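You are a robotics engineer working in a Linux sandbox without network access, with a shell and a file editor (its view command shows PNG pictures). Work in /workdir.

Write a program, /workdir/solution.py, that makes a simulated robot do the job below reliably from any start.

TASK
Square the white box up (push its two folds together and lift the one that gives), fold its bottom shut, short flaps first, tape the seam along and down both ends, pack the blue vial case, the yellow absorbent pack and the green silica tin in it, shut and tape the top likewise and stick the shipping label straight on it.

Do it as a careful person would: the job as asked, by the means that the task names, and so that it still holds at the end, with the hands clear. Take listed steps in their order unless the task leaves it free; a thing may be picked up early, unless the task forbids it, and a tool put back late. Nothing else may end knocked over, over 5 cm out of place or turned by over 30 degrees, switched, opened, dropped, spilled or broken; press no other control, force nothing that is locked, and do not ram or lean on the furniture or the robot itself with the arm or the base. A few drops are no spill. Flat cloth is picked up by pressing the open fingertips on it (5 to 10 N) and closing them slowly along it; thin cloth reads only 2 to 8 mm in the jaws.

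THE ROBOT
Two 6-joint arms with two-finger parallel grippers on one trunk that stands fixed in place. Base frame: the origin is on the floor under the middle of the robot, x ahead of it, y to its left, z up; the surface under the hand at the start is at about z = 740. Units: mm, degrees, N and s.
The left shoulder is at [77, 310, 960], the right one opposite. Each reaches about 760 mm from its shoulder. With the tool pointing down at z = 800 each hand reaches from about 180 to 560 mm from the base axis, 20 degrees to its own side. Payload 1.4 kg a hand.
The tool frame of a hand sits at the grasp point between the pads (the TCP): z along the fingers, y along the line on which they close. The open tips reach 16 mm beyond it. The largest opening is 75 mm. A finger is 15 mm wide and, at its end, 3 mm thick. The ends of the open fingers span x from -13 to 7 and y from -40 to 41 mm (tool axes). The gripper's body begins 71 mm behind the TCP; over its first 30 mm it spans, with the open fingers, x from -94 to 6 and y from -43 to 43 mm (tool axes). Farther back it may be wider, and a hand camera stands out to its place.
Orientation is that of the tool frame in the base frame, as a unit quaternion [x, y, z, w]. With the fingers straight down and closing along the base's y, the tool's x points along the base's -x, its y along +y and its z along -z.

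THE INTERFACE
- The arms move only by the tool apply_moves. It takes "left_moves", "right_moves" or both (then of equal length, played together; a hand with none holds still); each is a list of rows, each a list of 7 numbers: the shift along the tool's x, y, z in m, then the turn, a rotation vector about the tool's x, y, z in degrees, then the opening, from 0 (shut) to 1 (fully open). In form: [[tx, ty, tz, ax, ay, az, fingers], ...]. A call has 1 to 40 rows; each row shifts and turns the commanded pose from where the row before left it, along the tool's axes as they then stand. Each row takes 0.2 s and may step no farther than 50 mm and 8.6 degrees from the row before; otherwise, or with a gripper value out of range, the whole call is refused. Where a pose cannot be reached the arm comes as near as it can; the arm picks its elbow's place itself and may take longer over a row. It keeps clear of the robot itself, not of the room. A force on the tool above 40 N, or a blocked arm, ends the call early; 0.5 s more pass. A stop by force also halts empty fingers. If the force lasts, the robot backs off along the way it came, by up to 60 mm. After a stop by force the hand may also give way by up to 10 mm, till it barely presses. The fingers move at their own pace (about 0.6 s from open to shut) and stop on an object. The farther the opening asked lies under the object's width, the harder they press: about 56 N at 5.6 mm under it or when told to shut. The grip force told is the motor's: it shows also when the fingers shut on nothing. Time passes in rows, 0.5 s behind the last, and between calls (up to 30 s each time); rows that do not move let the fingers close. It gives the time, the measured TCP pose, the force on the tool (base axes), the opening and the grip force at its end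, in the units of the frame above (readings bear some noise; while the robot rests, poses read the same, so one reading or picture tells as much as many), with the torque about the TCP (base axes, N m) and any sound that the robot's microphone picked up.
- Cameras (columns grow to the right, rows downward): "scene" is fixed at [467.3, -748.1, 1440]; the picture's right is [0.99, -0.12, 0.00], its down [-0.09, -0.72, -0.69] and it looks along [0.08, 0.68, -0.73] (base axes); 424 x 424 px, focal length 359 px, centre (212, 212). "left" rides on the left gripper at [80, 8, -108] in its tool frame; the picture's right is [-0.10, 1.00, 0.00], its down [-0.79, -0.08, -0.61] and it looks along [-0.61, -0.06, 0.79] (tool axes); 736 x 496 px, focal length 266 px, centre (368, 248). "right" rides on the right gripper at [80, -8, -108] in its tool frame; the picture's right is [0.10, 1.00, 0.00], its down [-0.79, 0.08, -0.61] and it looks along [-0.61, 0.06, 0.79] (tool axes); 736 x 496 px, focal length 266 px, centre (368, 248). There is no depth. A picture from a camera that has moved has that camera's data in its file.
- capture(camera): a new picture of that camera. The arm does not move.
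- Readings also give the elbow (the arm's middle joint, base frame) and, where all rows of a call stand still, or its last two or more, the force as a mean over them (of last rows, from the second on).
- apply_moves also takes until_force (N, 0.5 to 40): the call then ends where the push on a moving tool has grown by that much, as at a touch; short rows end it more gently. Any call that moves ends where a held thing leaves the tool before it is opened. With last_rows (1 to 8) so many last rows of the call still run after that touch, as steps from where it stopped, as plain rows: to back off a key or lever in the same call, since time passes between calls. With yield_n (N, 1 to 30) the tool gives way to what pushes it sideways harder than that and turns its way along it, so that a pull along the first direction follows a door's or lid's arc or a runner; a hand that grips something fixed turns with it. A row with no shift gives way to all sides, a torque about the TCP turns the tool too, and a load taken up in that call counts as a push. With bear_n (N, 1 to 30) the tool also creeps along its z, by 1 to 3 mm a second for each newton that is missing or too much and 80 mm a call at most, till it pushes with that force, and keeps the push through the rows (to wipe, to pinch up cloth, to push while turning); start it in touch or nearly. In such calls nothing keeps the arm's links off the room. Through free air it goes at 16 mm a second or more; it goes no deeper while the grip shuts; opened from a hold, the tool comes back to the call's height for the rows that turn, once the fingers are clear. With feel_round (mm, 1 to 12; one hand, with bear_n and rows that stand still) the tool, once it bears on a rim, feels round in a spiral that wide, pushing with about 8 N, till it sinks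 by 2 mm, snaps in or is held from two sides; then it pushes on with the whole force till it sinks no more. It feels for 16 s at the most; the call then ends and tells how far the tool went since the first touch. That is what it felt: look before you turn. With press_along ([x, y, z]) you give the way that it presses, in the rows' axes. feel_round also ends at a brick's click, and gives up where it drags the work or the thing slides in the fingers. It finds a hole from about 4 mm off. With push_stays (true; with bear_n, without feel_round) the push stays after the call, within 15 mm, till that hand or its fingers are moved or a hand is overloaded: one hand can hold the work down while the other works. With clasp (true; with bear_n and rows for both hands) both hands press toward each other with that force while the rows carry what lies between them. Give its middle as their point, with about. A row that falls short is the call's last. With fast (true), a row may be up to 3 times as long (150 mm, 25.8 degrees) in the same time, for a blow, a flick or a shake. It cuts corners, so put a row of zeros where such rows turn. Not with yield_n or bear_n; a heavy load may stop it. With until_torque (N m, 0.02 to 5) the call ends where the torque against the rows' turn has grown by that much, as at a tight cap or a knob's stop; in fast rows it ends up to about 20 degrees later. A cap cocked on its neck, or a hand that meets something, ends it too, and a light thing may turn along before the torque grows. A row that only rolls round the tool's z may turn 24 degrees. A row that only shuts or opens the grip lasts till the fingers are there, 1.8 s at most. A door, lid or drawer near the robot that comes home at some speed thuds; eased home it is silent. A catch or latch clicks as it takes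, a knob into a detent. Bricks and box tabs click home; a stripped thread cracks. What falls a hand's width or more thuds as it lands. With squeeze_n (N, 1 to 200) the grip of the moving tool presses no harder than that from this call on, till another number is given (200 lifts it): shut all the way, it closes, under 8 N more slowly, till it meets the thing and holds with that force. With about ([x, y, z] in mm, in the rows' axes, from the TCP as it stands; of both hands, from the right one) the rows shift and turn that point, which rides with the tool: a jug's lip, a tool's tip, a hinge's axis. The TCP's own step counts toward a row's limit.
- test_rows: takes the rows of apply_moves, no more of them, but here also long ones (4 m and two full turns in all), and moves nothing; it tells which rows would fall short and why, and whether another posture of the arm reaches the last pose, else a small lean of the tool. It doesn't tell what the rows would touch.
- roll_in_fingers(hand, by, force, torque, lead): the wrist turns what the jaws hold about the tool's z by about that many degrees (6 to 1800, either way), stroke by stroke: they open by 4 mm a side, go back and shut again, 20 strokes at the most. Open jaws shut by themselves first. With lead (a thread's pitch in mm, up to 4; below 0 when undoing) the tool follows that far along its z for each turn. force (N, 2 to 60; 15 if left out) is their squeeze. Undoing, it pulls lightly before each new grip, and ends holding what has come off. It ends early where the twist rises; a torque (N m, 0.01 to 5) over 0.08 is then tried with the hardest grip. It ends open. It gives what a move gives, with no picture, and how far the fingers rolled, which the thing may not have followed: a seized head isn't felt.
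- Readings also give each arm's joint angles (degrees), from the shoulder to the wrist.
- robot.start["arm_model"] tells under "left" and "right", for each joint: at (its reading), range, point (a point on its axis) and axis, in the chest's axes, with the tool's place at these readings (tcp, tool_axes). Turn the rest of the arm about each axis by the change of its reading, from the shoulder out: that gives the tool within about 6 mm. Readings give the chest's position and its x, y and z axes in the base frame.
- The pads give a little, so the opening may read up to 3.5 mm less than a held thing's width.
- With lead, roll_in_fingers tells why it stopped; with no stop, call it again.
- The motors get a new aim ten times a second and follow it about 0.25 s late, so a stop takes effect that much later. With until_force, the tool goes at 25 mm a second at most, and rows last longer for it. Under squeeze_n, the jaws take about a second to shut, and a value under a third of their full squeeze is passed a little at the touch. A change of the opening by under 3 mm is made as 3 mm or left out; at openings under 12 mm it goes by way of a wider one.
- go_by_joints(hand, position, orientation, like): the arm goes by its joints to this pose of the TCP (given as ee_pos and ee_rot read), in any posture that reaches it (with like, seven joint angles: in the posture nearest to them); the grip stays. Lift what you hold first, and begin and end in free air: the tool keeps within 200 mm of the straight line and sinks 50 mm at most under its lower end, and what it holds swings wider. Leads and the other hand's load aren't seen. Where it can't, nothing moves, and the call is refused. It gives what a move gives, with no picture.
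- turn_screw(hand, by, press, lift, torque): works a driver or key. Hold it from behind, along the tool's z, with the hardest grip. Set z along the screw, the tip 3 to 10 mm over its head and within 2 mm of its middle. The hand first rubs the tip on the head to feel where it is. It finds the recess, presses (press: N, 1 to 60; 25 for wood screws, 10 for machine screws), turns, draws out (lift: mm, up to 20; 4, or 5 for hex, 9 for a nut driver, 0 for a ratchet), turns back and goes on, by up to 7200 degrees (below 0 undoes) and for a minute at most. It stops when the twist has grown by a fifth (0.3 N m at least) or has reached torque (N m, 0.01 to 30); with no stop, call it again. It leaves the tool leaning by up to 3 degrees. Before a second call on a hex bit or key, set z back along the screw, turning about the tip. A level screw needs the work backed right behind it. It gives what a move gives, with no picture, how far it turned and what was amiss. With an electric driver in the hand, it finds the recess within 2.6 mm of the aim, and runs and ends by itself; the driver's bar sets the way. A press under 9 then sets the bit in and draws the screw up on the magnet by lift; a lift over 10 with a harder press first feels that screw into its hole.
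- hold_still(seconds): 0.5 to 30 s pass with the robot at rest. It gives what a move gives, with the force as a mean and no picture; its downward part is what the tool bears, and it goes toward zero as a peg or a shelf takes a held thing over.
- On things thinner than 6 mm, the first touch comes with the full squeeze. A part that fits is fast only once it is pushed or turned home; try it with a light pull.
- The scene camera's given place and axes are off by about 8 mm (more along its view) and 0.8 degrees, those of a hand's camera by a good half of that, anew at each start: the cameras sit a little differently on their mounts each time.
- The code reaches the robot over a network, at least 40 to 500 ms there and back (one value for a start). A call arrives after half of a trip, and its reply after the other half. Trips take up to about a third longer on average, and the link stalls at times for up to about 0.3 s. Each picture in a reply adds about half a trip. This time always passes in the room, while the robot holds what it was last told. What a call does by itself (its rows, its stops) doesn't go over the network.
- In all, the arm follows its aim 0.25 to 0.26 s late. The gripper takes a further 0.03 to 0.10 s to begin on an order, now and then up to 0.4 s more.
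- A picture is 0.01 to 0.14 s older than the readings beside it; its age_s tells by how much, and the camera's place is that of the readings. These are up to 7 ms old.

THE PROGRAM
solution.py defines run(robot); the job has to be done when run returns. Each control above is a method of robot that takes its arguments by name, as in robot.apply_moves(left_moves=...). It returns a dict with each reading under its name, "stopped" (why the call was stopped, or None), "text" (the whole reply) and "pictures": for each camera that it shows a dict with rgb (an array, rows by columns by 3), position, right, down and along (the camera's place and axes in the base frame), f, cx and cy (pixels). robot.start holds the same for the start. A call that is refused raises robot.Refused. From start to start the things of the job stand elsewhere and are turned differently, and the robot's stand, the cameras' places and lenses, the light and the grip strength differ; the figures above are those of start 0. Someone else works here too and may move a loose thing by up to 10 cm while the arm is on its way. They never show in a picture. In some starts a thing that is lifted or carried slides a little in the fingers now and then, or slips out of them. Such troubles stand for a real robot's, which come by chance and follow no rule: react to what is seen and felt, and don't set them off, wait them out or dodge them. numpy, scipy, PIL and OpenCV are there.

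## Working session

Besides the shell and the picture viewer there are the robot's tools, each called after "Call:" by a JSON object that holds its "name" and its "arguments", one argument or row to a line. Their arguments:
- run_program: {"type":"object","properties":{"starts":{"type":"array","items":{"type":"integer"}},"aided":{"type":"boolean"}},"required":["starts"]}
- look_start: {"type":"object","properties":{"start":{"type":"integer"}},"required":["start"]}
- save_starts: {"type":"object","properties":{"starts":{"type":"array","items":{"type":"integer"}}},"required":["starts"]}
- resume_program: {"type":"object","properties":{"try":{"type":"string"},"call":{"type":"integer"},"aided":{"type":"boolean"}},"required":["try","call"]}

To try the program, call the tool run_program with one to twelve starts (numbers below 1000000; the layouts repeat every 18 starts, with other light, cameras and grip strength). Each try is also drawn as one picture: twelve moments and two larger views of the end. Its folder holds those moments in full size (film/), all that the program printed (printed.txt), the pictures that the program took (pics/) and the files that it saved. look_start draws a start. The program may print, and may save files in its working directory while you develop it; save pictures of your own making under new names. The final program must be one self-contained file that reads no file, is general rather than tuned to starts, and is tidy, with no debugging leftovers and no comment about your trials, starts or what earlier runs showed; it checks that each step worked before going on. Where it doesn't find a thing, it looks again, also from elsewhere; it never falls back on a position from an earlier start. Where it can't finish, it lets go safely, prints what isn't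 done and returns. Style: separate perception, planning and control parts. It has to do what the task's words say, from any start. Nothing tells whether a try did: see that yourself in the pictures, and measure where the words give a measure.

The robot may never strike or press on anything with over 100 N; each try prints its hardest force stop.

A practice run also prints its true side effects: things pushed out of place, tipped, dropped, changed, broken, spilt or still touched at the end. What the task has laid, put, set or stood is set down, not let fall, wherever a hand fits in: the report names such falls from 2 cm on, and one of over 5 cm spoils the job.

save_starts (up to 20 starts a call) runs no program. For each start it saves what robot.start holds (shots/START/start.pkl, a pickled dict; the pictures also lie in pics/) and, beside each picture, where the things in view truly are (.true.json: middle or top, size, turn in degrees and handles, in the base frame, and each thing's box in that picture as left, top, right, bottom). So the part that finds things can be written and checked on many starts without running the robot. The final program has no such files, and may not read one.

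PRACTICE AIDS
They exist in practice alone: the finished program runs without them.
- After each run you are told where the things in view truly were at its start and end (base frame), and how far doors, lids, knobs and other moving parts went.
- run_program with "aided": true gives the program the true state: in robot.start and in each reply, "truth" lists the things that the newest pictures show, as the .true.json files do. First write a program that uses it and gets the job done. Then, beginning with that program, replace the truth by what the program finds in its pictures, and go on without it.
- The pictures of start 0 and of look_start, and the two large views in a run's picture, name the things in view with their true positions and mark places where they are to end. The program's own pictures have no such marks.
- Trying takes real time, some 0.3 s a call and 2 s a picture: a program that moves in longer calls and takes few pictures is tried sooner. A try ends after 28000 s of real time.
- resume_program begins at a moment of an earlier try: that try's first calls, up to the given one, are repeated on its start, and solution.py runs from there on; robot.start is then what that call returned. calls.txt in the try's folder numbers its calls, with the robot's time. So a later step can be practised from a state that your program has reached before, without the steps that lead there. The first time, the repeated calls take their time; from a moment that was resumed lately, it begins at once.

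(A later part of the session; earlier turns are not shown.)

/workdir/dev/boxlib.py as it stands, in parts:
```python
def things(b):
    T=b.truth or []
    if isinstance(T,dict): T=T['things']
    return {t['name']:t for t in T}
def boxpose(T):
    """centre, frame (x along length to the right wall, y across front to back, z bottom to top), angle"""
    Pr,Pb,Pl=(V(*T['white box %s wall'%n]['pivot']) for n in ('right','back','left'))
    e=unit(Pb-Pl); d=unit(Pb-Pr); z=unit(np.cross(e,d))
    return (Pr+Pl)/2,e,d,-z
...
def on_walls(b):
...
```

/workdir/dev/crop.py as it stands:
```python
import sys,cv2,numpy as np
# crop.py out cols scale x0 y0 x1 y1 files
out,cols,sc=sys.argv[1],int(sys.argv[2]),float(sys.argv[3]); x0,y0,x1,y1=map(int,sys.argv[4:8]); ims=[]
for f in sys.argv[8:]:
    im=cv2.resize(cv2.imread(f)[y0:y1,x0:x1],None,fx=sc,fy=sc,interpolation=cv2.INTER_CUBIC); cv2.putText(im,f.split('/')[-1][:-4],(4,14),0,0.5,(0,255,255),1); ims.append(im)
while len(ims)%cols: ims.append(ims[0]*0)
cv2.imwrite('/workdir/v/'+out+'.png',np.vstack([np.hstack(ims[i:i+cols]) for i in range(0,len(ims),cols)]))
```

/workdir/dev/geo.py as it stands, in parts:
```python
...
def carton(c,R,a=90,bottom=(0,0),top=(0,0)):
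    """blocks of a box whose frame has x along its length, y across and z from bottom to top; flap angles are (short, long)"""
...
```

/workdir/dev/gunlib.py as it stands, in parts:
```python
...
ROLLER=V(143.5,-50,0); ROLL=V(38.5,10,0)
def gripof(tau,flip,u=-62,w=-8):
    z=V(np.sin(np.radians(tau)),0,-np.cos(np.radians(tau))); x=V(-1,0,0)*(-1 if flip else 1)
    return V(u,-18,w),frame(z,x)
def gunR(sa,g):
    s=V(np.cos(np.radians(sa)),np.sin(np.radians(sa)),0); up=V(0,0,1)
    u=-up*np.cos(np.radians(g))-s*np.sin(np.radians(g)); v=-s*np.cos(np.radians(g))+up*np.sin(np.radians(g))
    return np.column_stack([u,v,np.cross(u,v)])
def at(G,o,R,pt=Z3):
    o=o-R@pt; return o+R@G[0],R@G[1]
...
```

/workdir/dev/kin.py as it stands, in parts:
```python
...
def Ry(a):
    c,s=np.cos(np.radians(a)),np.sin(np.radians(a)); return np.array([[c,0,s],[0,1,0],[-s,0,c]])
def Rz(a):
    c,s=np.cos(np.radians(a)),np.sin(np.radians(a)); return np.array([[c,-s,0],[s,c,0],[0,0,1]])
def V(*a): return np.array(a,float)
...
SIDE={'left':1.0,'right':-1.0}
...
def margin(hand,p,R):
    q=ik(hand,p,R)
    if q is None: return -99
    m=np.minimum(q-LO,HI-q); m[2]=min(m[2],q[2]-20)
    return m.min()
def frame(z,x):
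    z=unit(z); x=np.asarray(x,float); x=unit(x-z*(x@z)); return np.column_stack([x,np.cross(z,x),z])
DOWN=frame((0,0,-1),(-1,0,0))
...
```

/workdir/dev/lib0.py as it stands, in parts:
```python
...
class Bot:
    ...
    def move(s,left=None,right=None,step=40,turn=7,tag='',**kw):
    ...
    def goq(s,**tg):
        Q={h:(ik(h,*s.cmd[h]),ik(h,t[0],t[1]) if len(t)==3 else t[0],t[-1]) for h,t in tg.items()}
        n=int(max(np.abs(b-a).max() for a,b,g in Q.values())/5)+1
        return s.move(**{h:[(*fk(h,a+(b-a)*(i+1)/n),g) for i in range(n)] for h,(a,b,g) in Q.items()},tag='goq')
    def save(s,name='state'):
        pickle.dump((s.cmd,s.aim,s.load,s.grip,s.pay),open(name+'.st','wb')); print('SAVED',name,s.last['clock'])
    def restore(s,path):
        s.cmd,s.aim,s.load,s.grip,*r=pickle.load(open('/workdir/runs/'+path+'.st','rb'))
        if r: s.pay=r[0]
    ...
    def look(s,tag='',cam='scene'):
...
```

```bash
cd /workdir/dev; cat > t.py <<'E'
from kin import *
def Rp(pitch): return Ry(pitch-90)@DOWN   # pitch below horizontal, pointing +x at 0
for y in (-110,-40,60):
  print('y',y)
  for z in (800,830,860,890,920,950,980,1010):
    o=f'{z:5d} '
    for x in range(340,601,40):
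        ok=[p for p in range(-30,140,2) if margin('right',V(x,y,z),Rp(p))>4]
        o+=f' {x}:'+(f'{min(ok):3d}..{max(ok):3d}' if ok else '   --   ')
    print(o)
E
python3 t.py
```

```text
y -110
  800  340: 16..122 380: 16..116 420: 14..108 460: 12..100 500: 10.. 92 540:  6.. 82 580:  2.. 72
  830  340: 12..120 380: 12..112 420: 12..104 460: 10.. 98 500:  6.. 90 540:  4.. 80 580:  0.. 70
  860  340: 10..116 380: 10..108 420:  8..102 460:  6.. 94 500:  4.. 88 540:  2.. 78 580: -2.. 68
  890  340:  6..110 380:  6..104 420:  4.. 98 460:  4.. 92 500:  2.. 84 540: -2.. 76 580: -4.. 66
  920  340:  2..106 380:  2..100 420:  2.. 94 460:  0.. 88 500: -2.. 80 540: -4.. 72 580: -6.. 64
  950  340:  0..100 380:  0.. 94 420: -2.. 90 460: -2.. 84 500: -4.. 78 540: -6.. 70 580:-10.. 60
  980  340: -4.. 92 380: -4.. 88 420: -4.. 84 460: -6.. 78 500: -8.. 74 540:-10.. 66 580:-12.. 58
 1010  340: -6.. 86 380: -8.. 82 420: -8.. 78 460:-10.. 74 500:-12.. 68 540:-14.. 62 580:-16.. 54
y -40
  800  340: 10..118 380: 10..110 420:  8..102 460:  6.. 92 500:  4.. 84 540:  2.. 74 580: -2.. 64
  830  340:  8..114 380:  8..106 420:  6.. 98 460:  4.. 90 500:  2.. 82 540:  0.. 72 580: -4.. 64
  860  340:  6..110 380:  4..104 420:  4.. 96 460:  2.. 88 500:  0.. 80 540: -2.. 70 580: -6.. 62
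  890  340:  4..106 380:  2.. 98 420:  2.. 92 460:  0.. 86 500: -2.. 76 540: -4.. 68 580: -8.. 58
  920  340:  2..100 380:  0.. 94 420:  0.. 88 460: -2.. 82 500: -4.. 74 540: -6.. 64 580:-10.. 56
  950  340: -2.. 94 380: -2.. 88 420: -4.. 84 460: -4.. 78 500: -6.. 70 540:-10.. 62 580:-12.. 54
  980  340: -4.. 88 380: -4.. 84 420: -6.. 78 460: -8.. 72 500:-10.. 66 540:-12.. 58 580:-14.. 50
 1010  340: -6.. 80 380: -6.. 76 420: -8.. 72 460:-10.. 68 500:-12.. 62 540:-14.. 54 580:-18.. 46
y 60
  800  340:  2..104 380:  2.. 94 420:  2.. 84 460:  0.. 76 500: -2.. 66 540: -6.. 58 580:-10.. 48
  830  340:  2..100 380:  2.. 92 420:  0.. 82 460: -2.. 74 500: -4.. 64 540: -8.. 56 580:-12.. 48
  860  340:  0.. 96 380:  0.. 88 420: -2.. 80 460: -4.. 70 500: -6.. 62 540: -8.. 54 580:-12.. 46
  890  340:  0.. 92 380: -2.. 84 420: -2.. 76 460: -4.. 68 500: -6.. 60 540:-10.. 52 580:-14.. 44
  920  340: -2.. 86 380: -2.. 80 420: -4.. 72 460: -6.. 64 500: -8.. 56 540:-12.. 48 580:-16.. 40
  950  340: -2.. 80 380: -4.. 74 420: -6.. 68 460: -8.. 60 500:-10.. 52 540:-14.. 46 580:-18.. 38
  980  340: -4.. 74 380: -6.. 70 420: -8.. 64 460:-10.. 56 500:-12.. 48 540:-16.. 42 580:-20.. 34
 1010  340: -6.. 66 380: -8.. 62 420:-10.. 58 460:-12.. 52 500:-16.. 44 540:-18.. 38 580:-22.. 32
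```

```bash
cd /workdir/dev; cat >> boxlib.py <<'E'
def pinch_pose(hand,c,Rb,off,depth=50,side=0):
    """Rb: box frame with x along the tube away from the hands, y left, z up when lying; off = tool pitch against the tube"""
    return c+Rb@V(-122+depth-16,SIDE[hand]*111,side),Rb@Ry(off-90)@DOWN
E
cat > e4.py <<'E'
def run(robot):
    b=Bot(robot); b.restore('027_start4/state'); b.verbose=False
    c=V(520,-27,818); Rb=Rz(-3); off=12
    def both(c,Rb,g,depth=55): return {h:(*pinch_pose(h,c,Rb,off,depth,25),g) for h in SIDE}
    def seq(L): return {h:[l[h] for l in L] for h in SIDE}
    def lk(): b.look(); print(on_walls(b)[:60])
    b.move(right=(V(450,-260,900),None,0))
    b.goq(**both(c+V(0,0,25),Rb,0.6,-25)); lk()
    b.move(**both(c,Rb,0.6,-15),step=10)
    b.move(**both(c,Rb,0.6),step=10); lk(); b.verbose=True
    b.move(**both(c,Rb,0),squeeze_n=25); lk()
    b.move(**both(c+V(0,0,50),Rb,0),step=8); lk()
    L=[]
    for t in np.linspace(0,1,20)[1:]:
        R=Rz(-3*(1-t))@Ry(78*t); low=abs(R[2,0])*126+abs(R[2,2])*77
        L.append(both(V(520-90*t,-27*(1-t),740+low+50-38*t),R,0))
    b.move(**seq(L)); lk()
    b.save('air')
E
./mk boxlib.py e4.py; python3 dry.py 027_start4/s03 2>&1 | tail -5
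```

```text
['306: b.move(**seq(L)); lk()', '202: a,A=prev[h]; c,C=prev[h]=s.toraw(h,p0+(p-p0)*i/n,R0@Rot.from_rotvec(rv*i/n).as_matrix(),f0+(f-f0)*i/n)'] ValueError('LIMIT left [-25.4  44.   41.7  89.4  -2.2 -20.6] at [436.  109.6 983.1]')
```

```bash
cd /workdir/dev; sed -i 's/depth,25),g)/depth,12),g)/; s/520-90\*t/520-115*t/; s/78\*t/76*t/' e4.py; ./mk boxlib.py e4.py; python3 dry.py 027_start4/s03 2>&1 | tail -5
```

```text
dry ok
```

Call:
{"name": "resume_program", "arguments": {
  "try": "runs/027_start4",
  "call": 47,
  "aided": true
}}

```text
start 4: the program ran to its end; ended at 93 s after 12 calls; force stops 0; side effects: none; picture: runs/038_start4/film.png
truly, at the start (base frame, mm): white box middle [495.0, -25.0, 742.0], turned -90.0 degrees; blue vial case middle [490.0, 277.0, 759.0], turned 91.0 degrees; white box inside top [450.0, -25.0, 818.0], turned -90.0 degrees; yellow absorbent pack middle [490.0, 149.0, 755.0], turned -100.0 degrees; green silica tin middle [400.0, -365.0, 758.0], turned -90.0 degrees; shipping label middle [615.0, 240.0, 815.0], turned -90.0 degrees; white box back bottom flap middle [406.0, -175.0, 751.0], turned to 0.0 degrees (shut 90.0, open 0.0); white box right bottom flap middle [410.0, -210.0, 744.0], turned to -0.0 degrees (shut 90.0, open 0.0); white box front bottom flap middle [406.0, -25.0, 742.0], turned to 0.0 degrees (shut 90.0, open 0.0); white box left bottom flap middle [410.0, 10.0, 748.0], turned to 0.0 degrees (shut 90.0, open 0.0); white box back wall middle [495.0, -175.0, 751.0], turned to 178.0 degrees (shut 90.0, open 0.0); white box left wall middle [495.0, 10.0, 748.0], turned to 2.0 degrees (shut 90.0, open 0.0); white box right wall middle [495.0, -210.0, 744.0],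 turned to 2.0 degrees (shut 90.0, open 0.0); label feeder middle [641.0, 240.0, 777.0], turned -90.0 degrees; white box left top flap middle [580.0, 10.0, 748.0], turned to 0.0 degrees (shut 90.0, open 0.0); white box back top flap middle [584.0, -175.0, 751.0], turned to 0.0 degrees (shut 90.0, open 0.0)
truly, at the end (base frame, mm): white box middle [543.0, -11.0, 742.0], turned -106.0 degrees; blue vial case middle [490.0, 277.0, 759.0], turned 91.0 degrees; yellow absorbent pack middle [496.0, 167.0, 755.0], turned -106.0 degrees; green silica tin middle [400.0, -365.0, 758.0], turned -90.0 degrees; shipping label middle [615.0, 240.0, 815.0], turned -90.0 degrees; white box back bottom flap middle [456.0, 9.0, 896.0], turned to -0.8 degrees (shut 90.0, open 0.0); white box right bottom flap middle [430.0, -97.0, 818.0], turned to 1.0 degrees (shut 90.0, open 0.0); white box left bottom flap middle [491.0, 117.0, 819.0], turned to 0.0 degrees (shut 90.0, open 0.0); white box back wall middle [542.0, -15.0, 895.0], turned to 91.8 degrees (shut 90.0, open 0.0); white box right wall middle [512.0, -121.0, 819.0], turned to 88.2 degrees (shut 90.0, open 0.0); white box left wall middle [573.0, 94.0, 819.0], turned to 88.2 degrees (shut 90.0, open 0.0); white box back top flap middle [627.0, -39.0, 895.0], turned to 0.0 degrees (shut 90.0, open 0.0); white box right top flap middle [594.0, -144.0, 818.0], turned to -0.0 degrees (shut 90.0, open 0.0); white box front bottom flap middle [457.0, 13.0, 742.0], turned to 0.7 degrees (shut 90.0, open 0.0); white box left top flap middle [654.0, 71.0, 819.0], turned to 0.0 degrees (shut 90.0, open 0.0); label feeder middle [641.0, 240.0, 777.0], turned -90.0 degrees
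truly, parts that move: white box back bottom flap turns from 90 (shut) to 0 (open) degrees: 0 at the start, -0.8 to 0 on the way, -0.8 at the end; white box right bottom flap turns from 90 (shut) to 0 (open) degrees: -0 at the start, -0 to 1 on the way, 1 at the end; white box front bottom flap turns from 90 (shut) to 0 (open) degrees: 0 at the start, 0 to 0.7 on the way, 0.7 at the end; white box left bottom flap turns from 90 (shut) to 0 (open) degrees: 0 at the start, 0 to 0 on the way, 0 at the end; white box back wall turns from 90 (shut) to 0 (open) degrees: 178 at the start, 89.6 to 178 on the way, 91.8 at the end; white box left wall turns from 90 (shut) to 0 (open) degrees: 2 at the start, 2 to 90.4 on the way, 88.2 at the end; white box right wall turns from 90 (shut) to 0 (open) degrees: 2 at the start, 2 to 90.4 on the way, 88.2 at the end; white box left top flap turns from 90 (shut) to 0 (open) degrees: 0 at the start, 0 to 0 on the way, 0 at the end
   [1] box [506, -11, 742] yaw -105 tilt 0; bw=90[506, -12, 895] lw=90 rw=90
c=[506. -11. 818.5] z=[96.7 -25.4 -0.2] a=89.5 l=[-45.5  24.
   [2] box [532, -9, 742] yaw -105 tilt 0; bw=90[532, -8, 895] lw=90 rbf=1 rw=90
c=[532.  -8.5 818.5] z=[96.7 -25.5  0.2] a=90.4 l=[-38.7  1.
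 t=85.0 | l p=[442.2 87.4 828.4] dp=[-0.7 -0.8 -1.6] push=[-0.8 0.1 1.8] w=0.0 | r p=[432.3 -130.9 831.6] dp=[1. 2.6 1.6] push=[-1.8 0.4 2.1] w=0.0
   [3] box [532, -9, 742] yaw -105 tilt 0; bw=90[532, -9, 895] lw=90 rbf=1 rw=90
c=[532.  -8.5 818.5] z=[96.7 -25.4 -0. ] a=90.1 l=[-38.2  0.
 t=87.3 | l p=[442.1 88.2 876.3] dp=[-0.8 0. -3.7] push=[-4.2 0.4 3.3] w=0.0 | r p=[432.7 -130.5 880.9] dp=[1.3 3. 0.9] push=[-5.3 0.2 2.9] w=0.0
   [4] box [537, -10, 746] yaw -106 tilt 2; bw=91[543, -14, 900] lw=89 rbf=1 rw=89
c=[540. -12. 823.] z=[96.3 -26.8 -3.9] a=88.9 l=[-38.  40.3 
 t=92.2 | l p=[397.9 111.4 975.6] dp=[1.3 0.4 -0.7] push=[0.2 0.3 0.8] w=0.0 | r p=[398.9 -110.2 978.7] dp=[2.3 0.8 2.4] push=[0.1 0. -4.5] w=0.0
   [5] box [543, -11, 742] yaw -106 tilt 0; bw=92[542, -15, 895] lw=88 rbf=1 rw=88
c=[542. -13. 818.5] z=[96.3 -26.8 -0.1] a=88.2 l=[-27.9 141.
SAVED air 92.2
```

```bash
cd /workdir/dev; python3 crop.py a 5 1.1 40 20 310 330 $(./last)/s0[1-5].png; tail -1 $(./last)/calls.txt
```

```text
59 92.4 s capture
```

View /workdir/v/a.png

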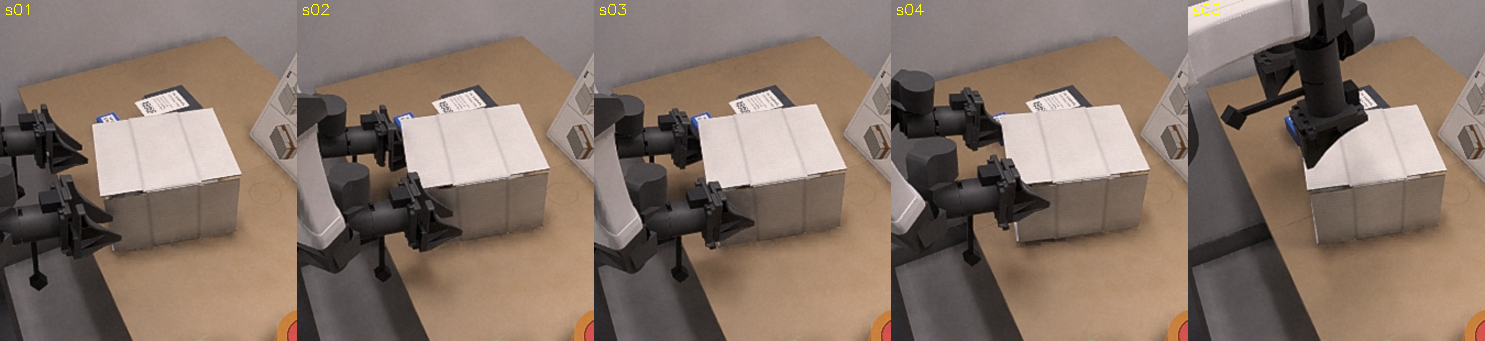

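```bash
cd /workdir/dev; cat >> boxlib.py <<'E'
def set_box(b):
    T=things(b); c,e,d,z=boxpose(T); M=np.column_stack([e,np.cross(z,e),z])
    ang=lambda n:T.get('white box '+n+' flap',{}).get('now',0)
    b.world.update(carton(c,M,90,(ang('right bottom'),ang('back bottom')),(ang('right top'),ang('back top'))))
    return c,e,d,z
def no_box(b):
    for k in list(b.world):
        if k[:4] in ('fron','back','left','righ'): del b.world[k]
E
python3 - <<'E'
s=open('e4.py').read()
s=s.replace("""    b.move(right=(V(450,-260,900),None,0))
    b.goq(**both(c+V(0,0,25),Rb,0.6,-25)); lk()""","""    b.look(); set_box(b)
    b.move(right=[(V(450,-260,900),None,0),(V(330,-250,900),None,0)])
    b.goq(**both(c+V(0,0,25),Rb,0.6,-35)); lk(); no_box(b)""")
open('e4.py','w').write(s)
E
./mk boxlib.py e4.py; python3 dry.py 027_start4/s03 2>&1 | tail -5
```

```text
dry ok
```

Call:
{"name": "resume_program", "arguments": {
  "try": "runs/027_start4",
  "call": 47,
  "aided": true
}}

```text
start 4: the program ran to its end; ended at 94 s after 13 calls; force stops 0; side effects: parcel left bottom is still touched; parcel right bottom is still touched; picture: runs/039_start4/film.png
truly, at the start (base frame, mm): white box middle [495.0, -25.0, 742.0], turned -90.0 degrees; blue vial case middle [490.0, 277.0, 759.0], turned 91.0 degrees; white box inside top [450.0, -25.0, 818.0], turned -90.0 degrees; yellow absorbent pack middle [490.0, 149.0, 755.0], turned -100.0 degrees; green silica tin middle [400.0, -365.0, 758.0], turned -90.0 degrees; shipping label middle [615.0, 240.0, 815.0], turned -90.0 degrees; white box back bottom flap middle [406.0, -175.0, 751.0], turned to 0.0 degrees (shut 90.0, open 0.0); white box right bottom flap middle [410.0, -210.0, 744.0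], turned to -0.0 degrees (shut 90.0, open 0.0); white box front bottom flap middle [406.0, -25.0, 742.0], turned to 0.0 degrees (shut 90.0, open 0.0); white box left bottom flap middle [410.0, 10.0, 748.0], turned to 0.0 degrees (shut 90.0, open 0.0); white box back wall middle [495.0, -175.0, 751.0], turned to 178.0 degrees (shut 90.0, open 0.0); white box left wall middle [495.0, 10.0, 748.0], turned to 2.0 degrees (shut 90.0, open 0.0); white box right wall middle [495.0, -210.0, 744.0], turned to 2.0 degrees (shut 90.0, open 0.0); label feeder middle [641.0, 240.0, 777.0], turned -90.0 degrees; white box left top flap middle [580.0, 10.0, 748.0], turned to 0.0 degrees (shut 90.0, open 0.0); white box back top flap middle [584.0, -175.0, 751.0], turned to 0.0 degrees (shut 90.0, open 0.0)
truly, at the end (base frame, mm): white box middle [354.0, -2.0, 855.0], turned -93.0 degrees; blue vial case middle [490.0, 277.0, 759.0], turned 91.0 degrees; white box inside top [413.0, -5.0, 921.0], turned -93.0 degrees; yellow absorbent pack middle [490.0, 157.0, 755.0], turned -101.0 degrees; green silica tin middle [400.0, -365.0, 758.0], turned -90.0 degrees; shipping label middle [615.0, 240.0, 815.0], turned -90.0 degrees; white box left bottom flap middle [405.0, 111.0, 960.0], turned to 0.6 degrees (shut 90.0, open 0.0); white box right bottom flap middle [395.0, -112.0, 960.0], turned to 0.1 degrees (shut 90.0, open 0.0); white box left wall middle [432.0, 111.0, 879.0], turned to 93.1 degrees (shut 90.0, open 0.0); white box right wall middle [422.0, -113.0, 879.0], turned to 93.1 degrees (shut 90.0, open 0.0); white box back bottom flap middle [472.0, 1.0, 987.0], turned to 0.0 degrees (shut 90.0, open 0.0); white box front bottom flap middle [326.0, -1.0, 939.0],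 turned to 0.0 degrees (shut 90.0, open 0.0); white box back wall middle [500.0, 0.0, 903.0], turned to 86.9 degrees (shut 90.0, open 0.0); white box left top flap middle [459.0, 109.0, 798.0], turned to 0.2 degrees (shut 90.0, open 0.0); white box right top flap middle [449.0, -114.0, 798.0], turned to -0.0 degrees (shut 90.0, open 0.0); white box back top flap middle [528.0, -1.0, 819.0], turned to 0.0 degrees (shut 90.0, open 0.0)
truly, parts that move: white box back bottom flap turns from 90 (shut) to 0 (open) degrees: 0 at the start, 0 to 0 on the way, 0 at the end; white box right bottom flap turns from 90 (shut) to 0 (open) degrees: -0 at the start, -0.8 to 0.1 on the way, 0.1 at the end; white box front bottom flap turns from 90 (shut) to 0 (open) degrees: 0 at the start, 0 to 0 on the way, 0 at the end; white box left bottom flap turns from 90 (shut) to 0 (open) degrees: 0 at the start, -0.6 to 0.6 on the way, 0.6 at the end; white box back wall turns from 90 (shut) to 0 (open) degrees: 178 at the start, 86.9 to 178 on the way, 86.9 at the end; white box left wall turns from 90 (shut) to 0 (open) degrees: 2 at the start, 2 to 93.1 on the way, 93.1 at the end; white box right wall turns from 90 (shut) to 0 (open) degrees: 2 at the start, 2 to 93.1 on the way, 93.1 at the end; white box left top flap turns from 90 (shut) to 0 (open) degrees: 0 at the start, 0 to 0.2 on the way, 0.2 at the end
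   [1] box [520, -23, 742] yaw -93 tilt 0; bw=93[520, -30, 895] lw=87 rw=87
   [2] box [520, -23, 742] yaw -93 tilt 0; bw=93[520, -30, 895] lw=87 rw=87
c=[519.5 -27. 818. ] z=[99.9 -5. -0.2] a=87.0 l=[-0.  25.1 -
   [3] box [538, -23, 742] yaw -94 tilt 0; bw=94[538, -33, 895] lw=86 rw=86
c=[538. -28. 819.] z=[99.8 -6.3 -0.4] a=86.2 l=[-1.4  1.7 -8
 t=86.5 | l p=[442.3 87.3 828.8] dp=[-0.7 -0.9 -1.2] push=[-0.4 0.6 1.7] w=2.9 | r p=[432.3 -129.8 831.8] dp=[1. 3.7 1.8] push=[-0.9 0.3 2.3] w=2.9
   [4] box [539, -28, 742] yaw -94 tilt 0; bw=89[539, -26, 896] lw=91 rw=91
c=[539. -27. 819.] z=[99.8 -6.4 0.1] a=90.7 l=[-4.2  0.4 -89
 t=88.8 | l p=[441.4 88.5 875.4] dp=[-1.6 0.4 -4.6] push=[-2.3 1.  3.2] w=2.9 | r p=[432.3 -130.  879.4] dp=[1.  3.5 -0.6] push=[-6.  0.4 5.3] w=2.9
   [5] box [536, -27, 787] yaw -93 tilt 1; bw=90[538, -25, 941] lw=90 rw=90
c=[537. -26. 864.] z=[99.8 -5.5 -1.3] a=90.1 l=[-3.1  1.7 -8
 t=93.7 | l p=[406.9 110.1 980.3] dp=[10.4 -0.9 4. ] push=[-2.7 -0.4 -8.3] w=2.9 | r p=[408.3 -111.  982.2] dp=[11.7 -0.  5.8] push=[-2.6  1.7 -11.5] w=3.0
   [6] box [354, -2, 855] yaw -93 tilt 72; bw=87[500, 0, 903] lw=93 rw=93
c=[427. -1. 879.] z=[32.  -1.5 -94.7] a=93.1 l=[-2.4 -1. -89
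SAVED air 93.7
```

```bash
cd /workdir/dev; python3 crop.py a 5 1.1 40 20 310 330 $(./last)/s0[2-6].png; tail -1 $(./last)/calls.txt
```

```text
60 93.9 s capture
```

View /workdir/v/a.png

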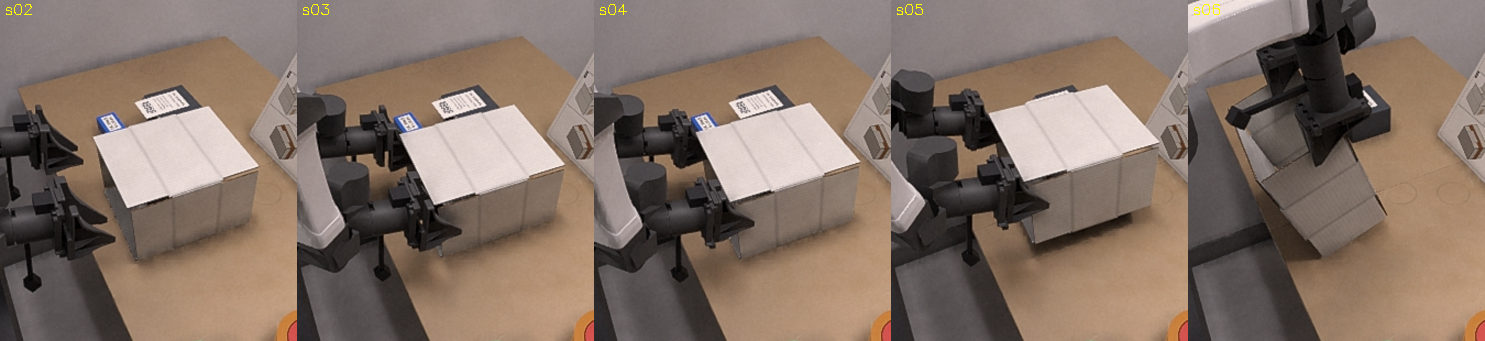

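```bash
cd /workdir/dev; cat > e4.py <<'E'
def run(robot):
    b=Bot(robot); b.restore('039_start4/air'); b.verbose=False
    def lk(): b.look(); print(on_walls(b)[:50])
    for h in SIDE: b.cmd[h]=(b.cmd[h][0]+V(6,0,4),b.cmd[h][1])
    b.move(**{h:(*b.cmd[h],0) for h in SIDE}); lk()
    for h in SIDE:
        p,R=b.cmd[h]; p=p+V(-5,0,-8)
        b.move(**{h:[(None,None,0.25)]*2+[(p,Ry(-24)@R,0.25)]})
        b.move(**{h:(None,None,0)},squeeze_n=25); lk()
    c,e,d,z=boxpose(things(b)); a=np.degrees(np.arctan2(z[0],-z[2])); print(a)
    P0={h:b.cmd[h] for h in SIDE}
    def both(c2,t,g=0): return {h:(c2+Ry(t)@(p-c),Ry(t)@R,g) for h,(p,R) in P0.items()}
    b.move(**both(c+V(0,0,15),0),step=5)
    b.move(**both(V(425,0,885),a),step=8,turn=3); lk()
    b.move(**both(V(425,0,866),a),step=4); lk()
    b.move(**both(V(425,0,866),a,0.5)); lk()
    b.save()
E
./mk boxlib.py e4.py; python3 dry.py 039_start4/s06 2>&1 | tail -5
```

```text
dry ok
```

Call:
{"name": "resume_program", "arguments": {
  "try": "runs/039_start4",
  "call": 60,
  "aided": true
}}

```text
start 4: the program ran to its end; ended at 111 s after 15 calls; force stops 0; side effects: none; picture: runs/040_start4/film.png
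truly, at the start (base frame, mm): white box middle [495.0, -25.0, 742.0], turned -90.0 degrees; blue vial case middle [490.0, 277.0, 759.0], turned 91.0 degrees; white box inside top [450.0, -25.0, 818.0], turned -90.0 degrees; yellow absorbent pack middle [490.0, 149.0, 755.0], turned -100.0 degrees; green silica tin middle [400.0, -365.0, 758.0], turned -90.0 degrees; shipping label middle [615.0, 240.0, 815.0], turned -90.0 degrees; white box back bottom flap middle [406.0, -175.0, 751.0], turned to 0.0 degrees (shut 90.0, open 0.0); white box right bottom flap middle [410.0, -210.0, 744.0], turned to -0.0 degrees (shut 90.0, open 0.0); white box front bottom flap middle [406.0, -25.0, 742.0], turned to 0.0 degrees (shut 90.0, open 0.0); white box left bottom flap middle [410.0, 10.0, 748.0], turned to 0.0 degrees (shut 90.0, open 0.0); white box back wall middle [495.0, -175.0, 751.0], turned to 178.0 degrees (shut 90.0, open 0.0); white box left wall middle [495.0, 10.0, 748.0], turned to 2.0 degrees (shut 90.0, open 0.0); white box right wall middle [495.0, -210.0, 744.0], turned to 2.0 degrees (shut 90.0, open 0.0); label feeder middle [641.0, 240.0, 777.0], turned -90.0 degrees; white box left top flap middle [580.0, 10.0, 748.0], turned to 0.0 degrees (shut 90.0, open 0.0); white box back top flap middle [584.0, -175.0, 751.0], turned to 0.0 degrees (shut 90.0, open 0.0)
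truly, at the end (base frame, mm): white box middle [350.0, 4.0, 866.0], turned -91.0 degrees; blue vial case middle [490.0, 277.0, 759.0], turned 91.0 degrees; white box inside top [427.0, 2.0, 911.0], turned -91.0 degrees; yellow absorbent pack middle [490.0, 178.0, 755.0], turned -90.0 degrees; green silica tin middle [400.0, -365.0, 758.0], turned -90.0 degrees; shipping label middle [615.0, 240.0, 815.0], turned -90.0 degrees; white box left bottom flap middle [429.0, 115.0, 951.0], turned to 0.3 degrees (shut 90.0, open 0.0); white box right bottom flap middle [425.0, -108.0, 951.0], turned to -0.0 degrees (shut 90.0, open 0.0); white box left wall middle [429.0, 116.0, 866.0], turned to 91.0 degrees (shut 90.0, open 0.0); white box right wall middle [425.0, -108.0, 866.0], turned to 91.0 degrees (shut 90.0, open 0.0); white box front bottom flap middle [350.0, 4.0, 955.0], turned to 0.0 degrees (shut 90.0, open 0.0); white box back bottom flap middle [504.0, 4.0, 955.0], turned to 0.0 degrees (shut 90.0, open 0.0); white box back wall middle [504.0, 4.0, 866.0], turned to 89.0 degrees (shut 90.0, open 0.0); white box left top flap middle [429.0, 116.0, 782.0], turned to 0.0 degrees (shut 90.0, open 0.0); white box right top flap middle [425.0, -108.0, 782.0], turned to -0.0 degrees (shut 90.0, open 0.0); white box front top flap middle [350.0, 4.0, 778.0], turned to 0.2 degrees (shut 90.0, open 0.0)
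truly, parts that move: white box back bottom flap turns from 90 (shut) to 0 (open) degrees: 0 at the start, 0 to 0 on the way, 0 at the end; white box right bottom flap turns from 90 (shut) to 0 (open) degrees: -0 at the start, -0.8 to 1.8 on the way, -0 at the end; white box front bottom flap turns from 90 (shut) to 0 (open) degrees: 0 at the start, 0 to 0 on the way, 0 at the end; white box left bottom flap turns from 90 (shut) to 0 (open) degrees: 0 at the start, -1.2 to 0.9 on the way, 0.3 at the end; white box back wall turns from 90 (shut) to 0 (open) degrees: 178 at the start, 86.4 to 178 on the way, 89 at the end; white box left wall turns from 90 (shut) to 0 (open) degrees: 2 at the start, 2 to 93.6 on the way, 91 at the end; white box right wall turns from 90 (shut) to 0 (open) degrees: 2 at the start, 2 to 93.6 on the way, 91 at the end; white box left top flap turns from 90 (shut) to 0 (open) degrees: 0 at the start, 0 to 3.6 on the way, 0 at the end
   [1] box [355, -2, 855] yaw -93 tilt 72; bw=87[502, 0, 902] lw=93 rw=93
c=[428.  -1. 878.5] z=[30.  -1.5 -95.4] a=93.3 l=[
   [2] box [355, -1, 856] yaw -93 tilt 72; bw=86[502, 0, 902] ftf=11 lw=94 rw=94
c=[428.5 -0.5 879. ] z=[30.  -1.2 -95.4] a=93.6 l=
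   [3] box [361, -2, 858] yaw -92 tilt 72; bw=87[507, 0, 906] ftf=6 lw=93 rw=93
c=[434. -1. 882.] z=[31.4 -1.9 -94.9] a=93.0 l=[-2
18.32807233657099
   [4] box [359, 1, 885] yaw -93 tilt 87; bw=87[512, 1, 892] ftf=1 lbf=-1 ltf=4 lw=93 rbf=2 rw=93
c=[435.5  1. 888. ] z=[4.7  1.1 -99.9] a=92.9 l=[-
   [5] box [347, 3, 865] yaw -91 tilt 88; bw=88[500, 4, 871] ftf=10 lw=92 rw=92
c=[423.5  3.5 868. ] z=[4.  -0.1 -99.9] a=91.6 l=[
   [6] box [350, 4, 866] yaw -91 tilt 90; bw=89[504, 4, 866] lw=91 rw=91
c=[427.  4. 866.] z=[ 0.  -0. -100.] a=91.0 l=[-4.
SAVED state 110.8
```

```bash
cd /workdir/dev; cat > e4.py <<'E'
def run(robot):
    b=Bot(robot); b.restore('040_start4/state'); b.verbose=False
    b.look(); c,e,d,z=set_box(b); top=c+V(0,0,47)
    for k in ('leftb','rightb'): del b.world[k]
    def R(h,t=35,f=15): return frame((np.tan(np.radians(f)),-SIDE[h]*np.tan(np.radians(t)),-1),(0,SIDE[h],0))
    def at_(a,r=55,off=2,t=35):
        o={}
        for h in SIDE:
            s=SIDE[h]; u=V(0,-s*np.sin(np.radians(a)),np.cos(np.radians(a))); n=V(0,s*np.cos(np.radians(a)),np.sin(np.radians(a)))
            o[h]=(top+V(-8,s*112,0)+u*r+n*off-R(h,t)@V(-3,0,16),R(h,t),0)
        return o
    def seq(L): return {h:[l[h] for l in L] for h in SIDE}
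    b.move(**{h:(b.cmd[h][0]-b.cmd[h][1][:,2]*62,None,0.5) for h in SIDE},step=10)
    b.move(**at_(0,110,35),step=15)
    b.move(**at_(0,55,25),step=15); b.look()
    b.move(**seq([at_(a,55,6) for a in range(0,46,5)])); b.look()
    b.move(**seq([at_(a,55,4) for a in range(50,91,5)])); b.look()
    b.move(**seq([at_(a,55,4) for a in range(85,40,-5)])); b.look()
    b.save('half')
    b.move(**seq([at_(a,55,4,30) for a in range(50,121,5)])); b.look()
    b.move(**seq([at_(a,55,2,25) for a in range(125,146,5)])); b.look()
    b.move(**seq([at_(a,55,4,30) for a in range(135,50,-5)])); b.look()
    b.save()
E
./mk boxlib.py e4.py; python3 dry.py 040_start4/s06 2>&1 | tail -8; tail -1 ../runs/040_start4/calls.txt
```

```text
['310: b.move(**{h:(b.cmd[h][0]-b.cmd[h][1][:,2]*62,None,0.5) for h in SIDE},step=10)', '202: a,A=prev[h]; c,C=prev[h]=s.toraw(h,p0+(p-p0)*i/n,R0@Rot.from_rotvec(rv*i/n).as_matrix(),f0+(f-f0)*i/n)'] ValueError('LIMIT left [-27.2  35.   46.8  90.1  -4.  -22.4] at [ 410.5  112.  1024.6]')
75 111.0 s capture
```

```bash
cd /workdir/dev; sed -i 's/b.cmd\[h\]\[1\]\[:,2\]\*62,None,0.5/b.cmd[h][1][:,2]*62,Ry(-15)@b.cmd[h][1],0.5/' e4.py; ./mk boxlib.py e4.py; python3 dry.py 040_start4/s06 2>&1 | tail -8
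```

```text
line 58  N=9 {'l-backb': (-3, 2, 7), 'r-backb': (-1, 2, 8)}
line 59  N=9 {'l-backb': (-3, 2, 0), 'r-backb': (1, 2, 0)}
line 61  N=15 {'l-backb': (-9, 2, 13), 'r-backb': (-9, 2, 14)}
line 62  N=5 {'l-backb': (-9, 2, 0), 'l-left': (0, 1, 4), 'r-backb': (-9, 2, 0), 'r-right': (-1, 1, 4)}
line 63  N=17 {'l-backb': (-9, 2, 0), 'l-left': (5, 1, 0), 'r-backb': (-9, 2, 0), 'r-right': (4, 1, 0)}
dry ok
```

```bash
cd /workdir/dev; sed -i 's/top+V(-8,s\*112,0)/top+V(14,s*112,0)/' e4.py; ./mk boxlib.py e4.py; python3 dry.py 040_start4/s06 2>&1 | tail -8
```

```text
line 62  N=5 {'l-left': (-1, 1, 4), 'r-right': (-1, 1, 4)}
line 63  N=17 {'l-left': (5, 1, 0), 'r-right': (4, 1, 0)}
dry ok
```

Call:
{"name": "resume_program", "arguments": {
  "try": "runs/040_start4",
  "call": 75,
  "aided": true
}}

```text
start 4: the program ran to its end; ended at 138 s after 17 calls; force stops 0; side effects: none; picture: runs/041_start4/film.png
truly, at the start (base frame, mm): white box middle [495.0, -25.0, 742.0], turned -90.0 degrees; blue vial case middle [490.0, 277.0, 759.0], turned 91.0 degrees; white box inside top [450.0, -25.0, 818.0], turned -90.0 degrees; yellow absorbent pack middle [490.0, 149.0, 755.0], turned -100.0 degrees; green silica tin middle [400.0, -365.0, 758.0], turned -90.0 degrees; shipping label middle [615.0, 240.0, 815.0], turned -90.0 degrees; white box back bottom flap middle [406.0, -175.0, 751.0], turned to 0.0 degrees (shut 90.0, open 0.0); white box right bottom flap middle [410.0, -210.0, 744.0], turned to -0.0 degrees (shut 90.0, open 0.0); white box front bottom flap middle [406.0, -25.0, 742.0], turned to 0.0 degrees (shut 90.0, open 0.0); white box left bottom flap middle [410.0, 10.0, 748.0], turned to 0.0 degrees (shut 90.0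, open 0.0); white box back wall middle [495.0, -175.0, 751.0], turned to 178.0 degrees (shut 90.0, open 0.0); white box left wall middle [495.0, 10.0, 748.0], turned to 2.0 degrees (shut 90.0, open 0.0); white box right wall middle [495.0, -210.0, 744.0], turned to 2.0 degrees (shut 90.0, open 0.0); label feeder middle [641.0, 240.0, 777.0], turned -90.0 degrees; white box left top flap middle [580.0, 10.0, 748.0], turned to 0.0 degrees (shut 90.0, open 0.0); white box back top flap middle [584.0, -175.0, 751.0], turned to 0.0 degrees (shut 90.0, open 0.0)
truly, at the end (base frame, mm): white box middle [350.0, 8.0, 866.0], turned -91.0 degrees; blue vial case middle [490.0, 277.0, 759.0], turned 91.0 degrees; white box inside top [427.0, 7.0, 911.0], turned -91.0 degrees; yellow absorbent pack middle [490.0, 178.0, 755.0], turned -90.0 degrees; green silica tin middle [400.0, -365.0, 758.0], turned -90.0 degrees; shipping label middle [615.0, 240.0, 815.0], turned -90.0 degrees; white box left bottom flap middle [428.0, 81.0, 922.0], turned to 76.7 degrees (shut 90.0, open 0.0); white box right bottom flap middle [426.0, -69.0, 924.0], turned to 72.9 degrees (shut 90.0, open 0.0); white box left wall middle [428.0, 119.0, 866.0], turned to 89.6 degrees (shut 90.0, open 0.0); white box right wall middle [426.0, -105.0, 866.0], turned to 89.6 degrees (shut 90.0, open 0.0); white box back bottom flap middle [504.0, 5.0, 955.0], turned to 0.0 degrees (shut 90.0, open 0.0); white box front bottom flap middle [350.0, 8.0, 955.0], turned to 0.0 degrees (shut 90.0, open 0.0); white box back wall middle [504.0, 5.0, 866.0], turned to 90.4 degrees (shut 90.0, open 0.0); white box left top flap middle [428.0, 119.0, 782.0], turned to 0.0 degrees (shut 90.0, open 0.0); white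 box right top flap middle [426.0, -105.0, 782.0], turned to -0.0 degrees (shut 90.0, open 0.0); white box back top flap middle [503.0, 5.0, 778.0], turned to 1.3 degrees (shut 90.0, open 0.0)
truly, parts that move: white box back bottom flap turns from 90 (shut) to 0 (open) degrees: 0 at the start, 0 to 0 on the way, 0 at the end; white box right bottom flap turns from 90 (shut) to 0 (open) degrees: -0 at the start, -0.5 to 137.4 on the way, 72.9 at the end; white box front bottom flap turns from 90 (shut) to 0 (open) degrees: 0 at the start, 0 to 0 on the way, 0 at the end; white box left bottom flap turns from 90 (shut) to 0 (open) degrees: 0 at the start, -1.2 to 144.4 on the way, 76.7 at the end; white box back wall turns from 90 (shut) to 0 (open) degrees: 178 at the start, 86.4 to 178 on the way, 90.4 at the end; white box left wall turns from 90 (shut) to 0 (open) degrees: 2 at the start, 2 to 93.6 on the way, 89.6 at the end; white box right wall turns from 90 (shut) to 0 (open) degrees: 2 at the start, 2 to 93.6 on the way, 89.6 at the end; white box left top flap turns from 90 (shut) to 0 (open) degrees: 0 at the start, 0 to 3.6 on the way, 0 at the end
   [1] box [350, 4, 866] yaw -91 tilt 90; bw=89[504, 4, 866] lw=91 rw=91
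   [2] box [350, 4, 866] yaw -91 tilt 90; bw=89[504, 4, 866] lw=91 rw=91
   [3] box [350, 7, 866] yaw -91 tilt 90; bw=90[504, 5, 866] lbf=26 lw=90 rbf=27 rw=90
   [4] box [353, 7, 866] yaw -91 tilt 90; btf=2 bw=90[507, 4, 866] lbf=93 lw=90 rbf=81 rw=90
   [5] box [350, 8, 866] yaw -91 tilt 90; btf=1 bw=90[504, 5, 866] lbf=48 lw=90 rbf=41 rw=90
SAVED half 127.4
   [6] box [352, 8, 866] yaw -91 tilt 90; btf=2 bw=90[505, 5, 866] lbf=118 lw=90 rbf=109 rw=90
line 62  N=5 {'l-left': (-1, 1, 4), 'r-right': (-1, 1, 4)}
   [7] box [352, 8, 866] yaw -91 tilt 90; btf=2 bw=90[505, 5, 866] lbf=144 lw=90 rbf=137 rw=90
line 63  N=17 {'l-left': (5, 1, 0), 'r-right': (4, 1, 0)}
   [8] box [350, 8, 866] yaw -91 tilt 90; btf=1 bw=90[504, 5, 866] lbf=77 lw=90 rbf=73 rw=90
SAVED state 137.9
```

```bash
cd /workdir/dev; cat e1.py e3.py; cat > t.py <<'E'
from kin import *
exec(open('gunlib.py').read())
for tau in (0,15,30):
  G=gripof(tau,1,-48)
  for top in (845,921):
    for c in (V(427,6,top),V(470,-60,top),V(520,0,top)):
      o=f'{tau} {c} '
      for sa in (90,105,120,135,150):
        s=Rz(sa)@V(1,0,0)
        o+=f' | {sa}: '+' '.join(f'{margin("right",*at(G,c+s*ds+V(0,0,dz),gunR(sa,g),ROLLER)):.0f}' for ds,dz,g in ((-124,-45,-10),(-110,12,20),(110,12,50),(124,-45,75)))
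      print(o)
E
python3 t.py
```

```text
def run(robot):
    b=Bot(robot)
    RL=tilt(-90,30,0); RR=tilt(70,37,0)
    T=b.look(); y=T['white box back wall']['centre'][1]+150; x=T['white box back wall']['centre'][0]
    L=V(x,y+110,754); Rr=V(x,y-260,759)
    b.verbose=False
    b.move(left=(L+V(0,18,20),RL,0),right=(Rr+V(0,-22,20),RR,0),tag='near')
    b.move(left=(L+V(0,18,-1),RL,0),right=(Rr+V(0,-20,0),RR,0),step=4,tag='down')
    b.move(left=(L+V(0,9,-1),RL,0),right=(Rr+V(0,-12,0),RR,0),step=3,tag='in')
    F=20
    b.move(left=(None,None,0,V(0,-F,-1)),right=(None,None,0,V(0,F,0)),tag='push')
    b.verbose=True
    def arc(a): return V(x,y-110-150*np.cos(np.radians(a))-12,754+150*np.sin(np.radians(a)))
    for a,F in ((12,15),(25,8),(45,3),(65,0),(80,0),(90,0),(100,0)):
        b.move(left=(None,None,0,V(0,-F,-1)),right=(arc(a),RR,0,V(0,F,0)),step=6,tag=f'a{a}')
        b.look()
    b.save()
    for a in (90,80,70,60,50,40):
        b.move(right=(arc(a)+V(0,0,-8),RR,0),step=6,tag=f'a{a}')
        b.look()
def run(robot):
    b=Bot(robot); b.restore('017_start4/state'); up=V(0,0,1); b.verbose=False
    G=gripof(15,1,-48)
    b.move(left=[(V(430,65,800),None,0),(V(350,330,900),None,0)])
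    sa=150; s=Rz(sa)@V(1,0,0); c=V(520,-5,762)
    g=lambda d,dz=0,lean=30,F=0:(*at(G,c+s*d+up*dz,gunR(sa,lean),ROLLER),0,wrench(-F*up,at(G,Z3,gunR(sa,lean),ROLLER)[0]*-1))
    def rep(tag):
        p,R=b.pose('right'); Rg=R@G[1].T; r=p+Rg@(ROLLER-G[0])-c
        print(tag,'roller s,side,z',V(r@s,r@np.cross(up,s),r[2]),'axis dip',round(np.degrees(np.arcsin(Rg[2,2])),1),b.last['right_force'],b.last['right_ft_torque']); b.look()
    for lean,F in ((30,10),(0,10),(-25,10)):
        b.move(right=g(0,25,lean),step=10)
        b.move(right=g(0,0,lean),step=5)
        b.move(right=g(0,0,lean,F)); robot.hold_still(seconds=1); rep(f'press {lean} {F}')
        b.move(right=g(70,0,lean,F),step=5); rep('pulled')
        b.move(right=g(70,15,lean,0),step=5)
0 [427.   6. 845.]  | 90: 16 38 -99 -99 | 105: 23 39 28 -99 | 120: 26 40 40 33 | 135: 32 42 32 14 | 150: 37 44 26 -4
0 [470. -60. 845.]  | 90: 21 39 24 -99 | 105: 24 39 35 31 | 120: 29 42 35 20 | 135: 36 43 28 3 | 150: 29 39 22 -17
0 [520.   0. 845.]  | 90: 25 45 -99 -99 | 105: 29 44 35 -99 | 120: 35 45 45 36 | 135: 44 47 35 15 | 150: 35 45 28 -3
0 [427.   6. 921.]  | 90: 27 38 -99 -99 | 105: 34 52 28 -1 | 120: 46 52 40 34 | 135: 48 57 49 26 | 150: 37 50 42 12
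0 [470. -60. 921.]  | 90: 30 52 24 -99 | 105: 41 51 35 31 | 120: 47 54 47 31 | 135: 42 57 47 17 | 150: 29 39 32 4
0 [520.   0. 921.]  | 90: 43 49 -99 -99 | 105: 47 61 23 -99 | 120: 50 62 50 43 | 135: 49 63 51 27 | 150: 35 45 47 13
15 [427.   6. 845.]  | 90: 27 36 -99 -99 | 105: 36 54 5 -99 | 120: 50 53 29 19 | 135: 50 57 40 28 | 150: 38 60 44 12
15 [470. -60. 845.]  | 90: 32 48 -99 -99 | 105: 43 52 25 13 | 120: 56 54 35 25 | 135: 42 60 47 19 | 150: 30 49 31 -1
15 [520.   0. 845.]  | 90: 45 46 -99 -99 | 105: 57 65 -99 -99 | 120: 63 72 38 28 | 135: 48 72 52 30 | 150: 20 54 48 10
15 [427.   6. 921.]  | 90: 41 36 -99 -99 | 105: 48 56 -99 -99 | 120: 61 68 29 19 | 135: 50 71 40 28 | 150: 38 60 53 27
15 [470. -60. 921.]  | 90: 44 48 -99 -99 | 105: 55 68 25 13 | 120: 56 69 35 25 | 135: 42 66 47 32 | 150: 30 49 43 18
15 [520.   0. 921.]  | 90: 57 46 -99 -99 | 105: 68 65 -99 -99 | 120: 63 68 38 28 | 135: 45 63 52 39 | 150: -99 52 58 25
30 [427.   6. 845.]  | 90: 41 39 -99 -99 | 105: 51 54 -99 -99 | 120: 66 71 15 -99 | 135: 53 73 31 15 | 150: 42 71 41 23
30 [470. -60. 845.]  | 90: 46 48 -99 -99 | 105: 59 65 -99 -99 | 120: 58 71 28 12 | 135: 47 75 37 19 | 150: 13 61 45 21
30 [520.   0. 845.]  | 90: 60 46 -99 -99 | 105: 73 62 -99 -99 | 120: 62 64 8 -99 | 135: 30 60 41 24 | 150: -99 51 54 28
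30 [427.   6. 921.]  | 90: 57 39 -99 -99 | 105: 66 54 -99 -99 | 120: 66 61 -99 -99 | 135: 53 62 31 15 | 150: 16 58 41 23
30 [470. -60. 921.]  | 90: 61 48 -99 -99 | 105: 71 59 -99 -99 | 120: 58 62 28 12 | 135: 35 61 37 19 | 150: -99 53 49 28
30 [520.   0. 921.]  | 90: 74 34 -99 -99 | 105: 67 43 -99 -99 | 120: 45 43 -99 -99 | 135: -99 38 41 24 | 150: -99 24 54 35
```

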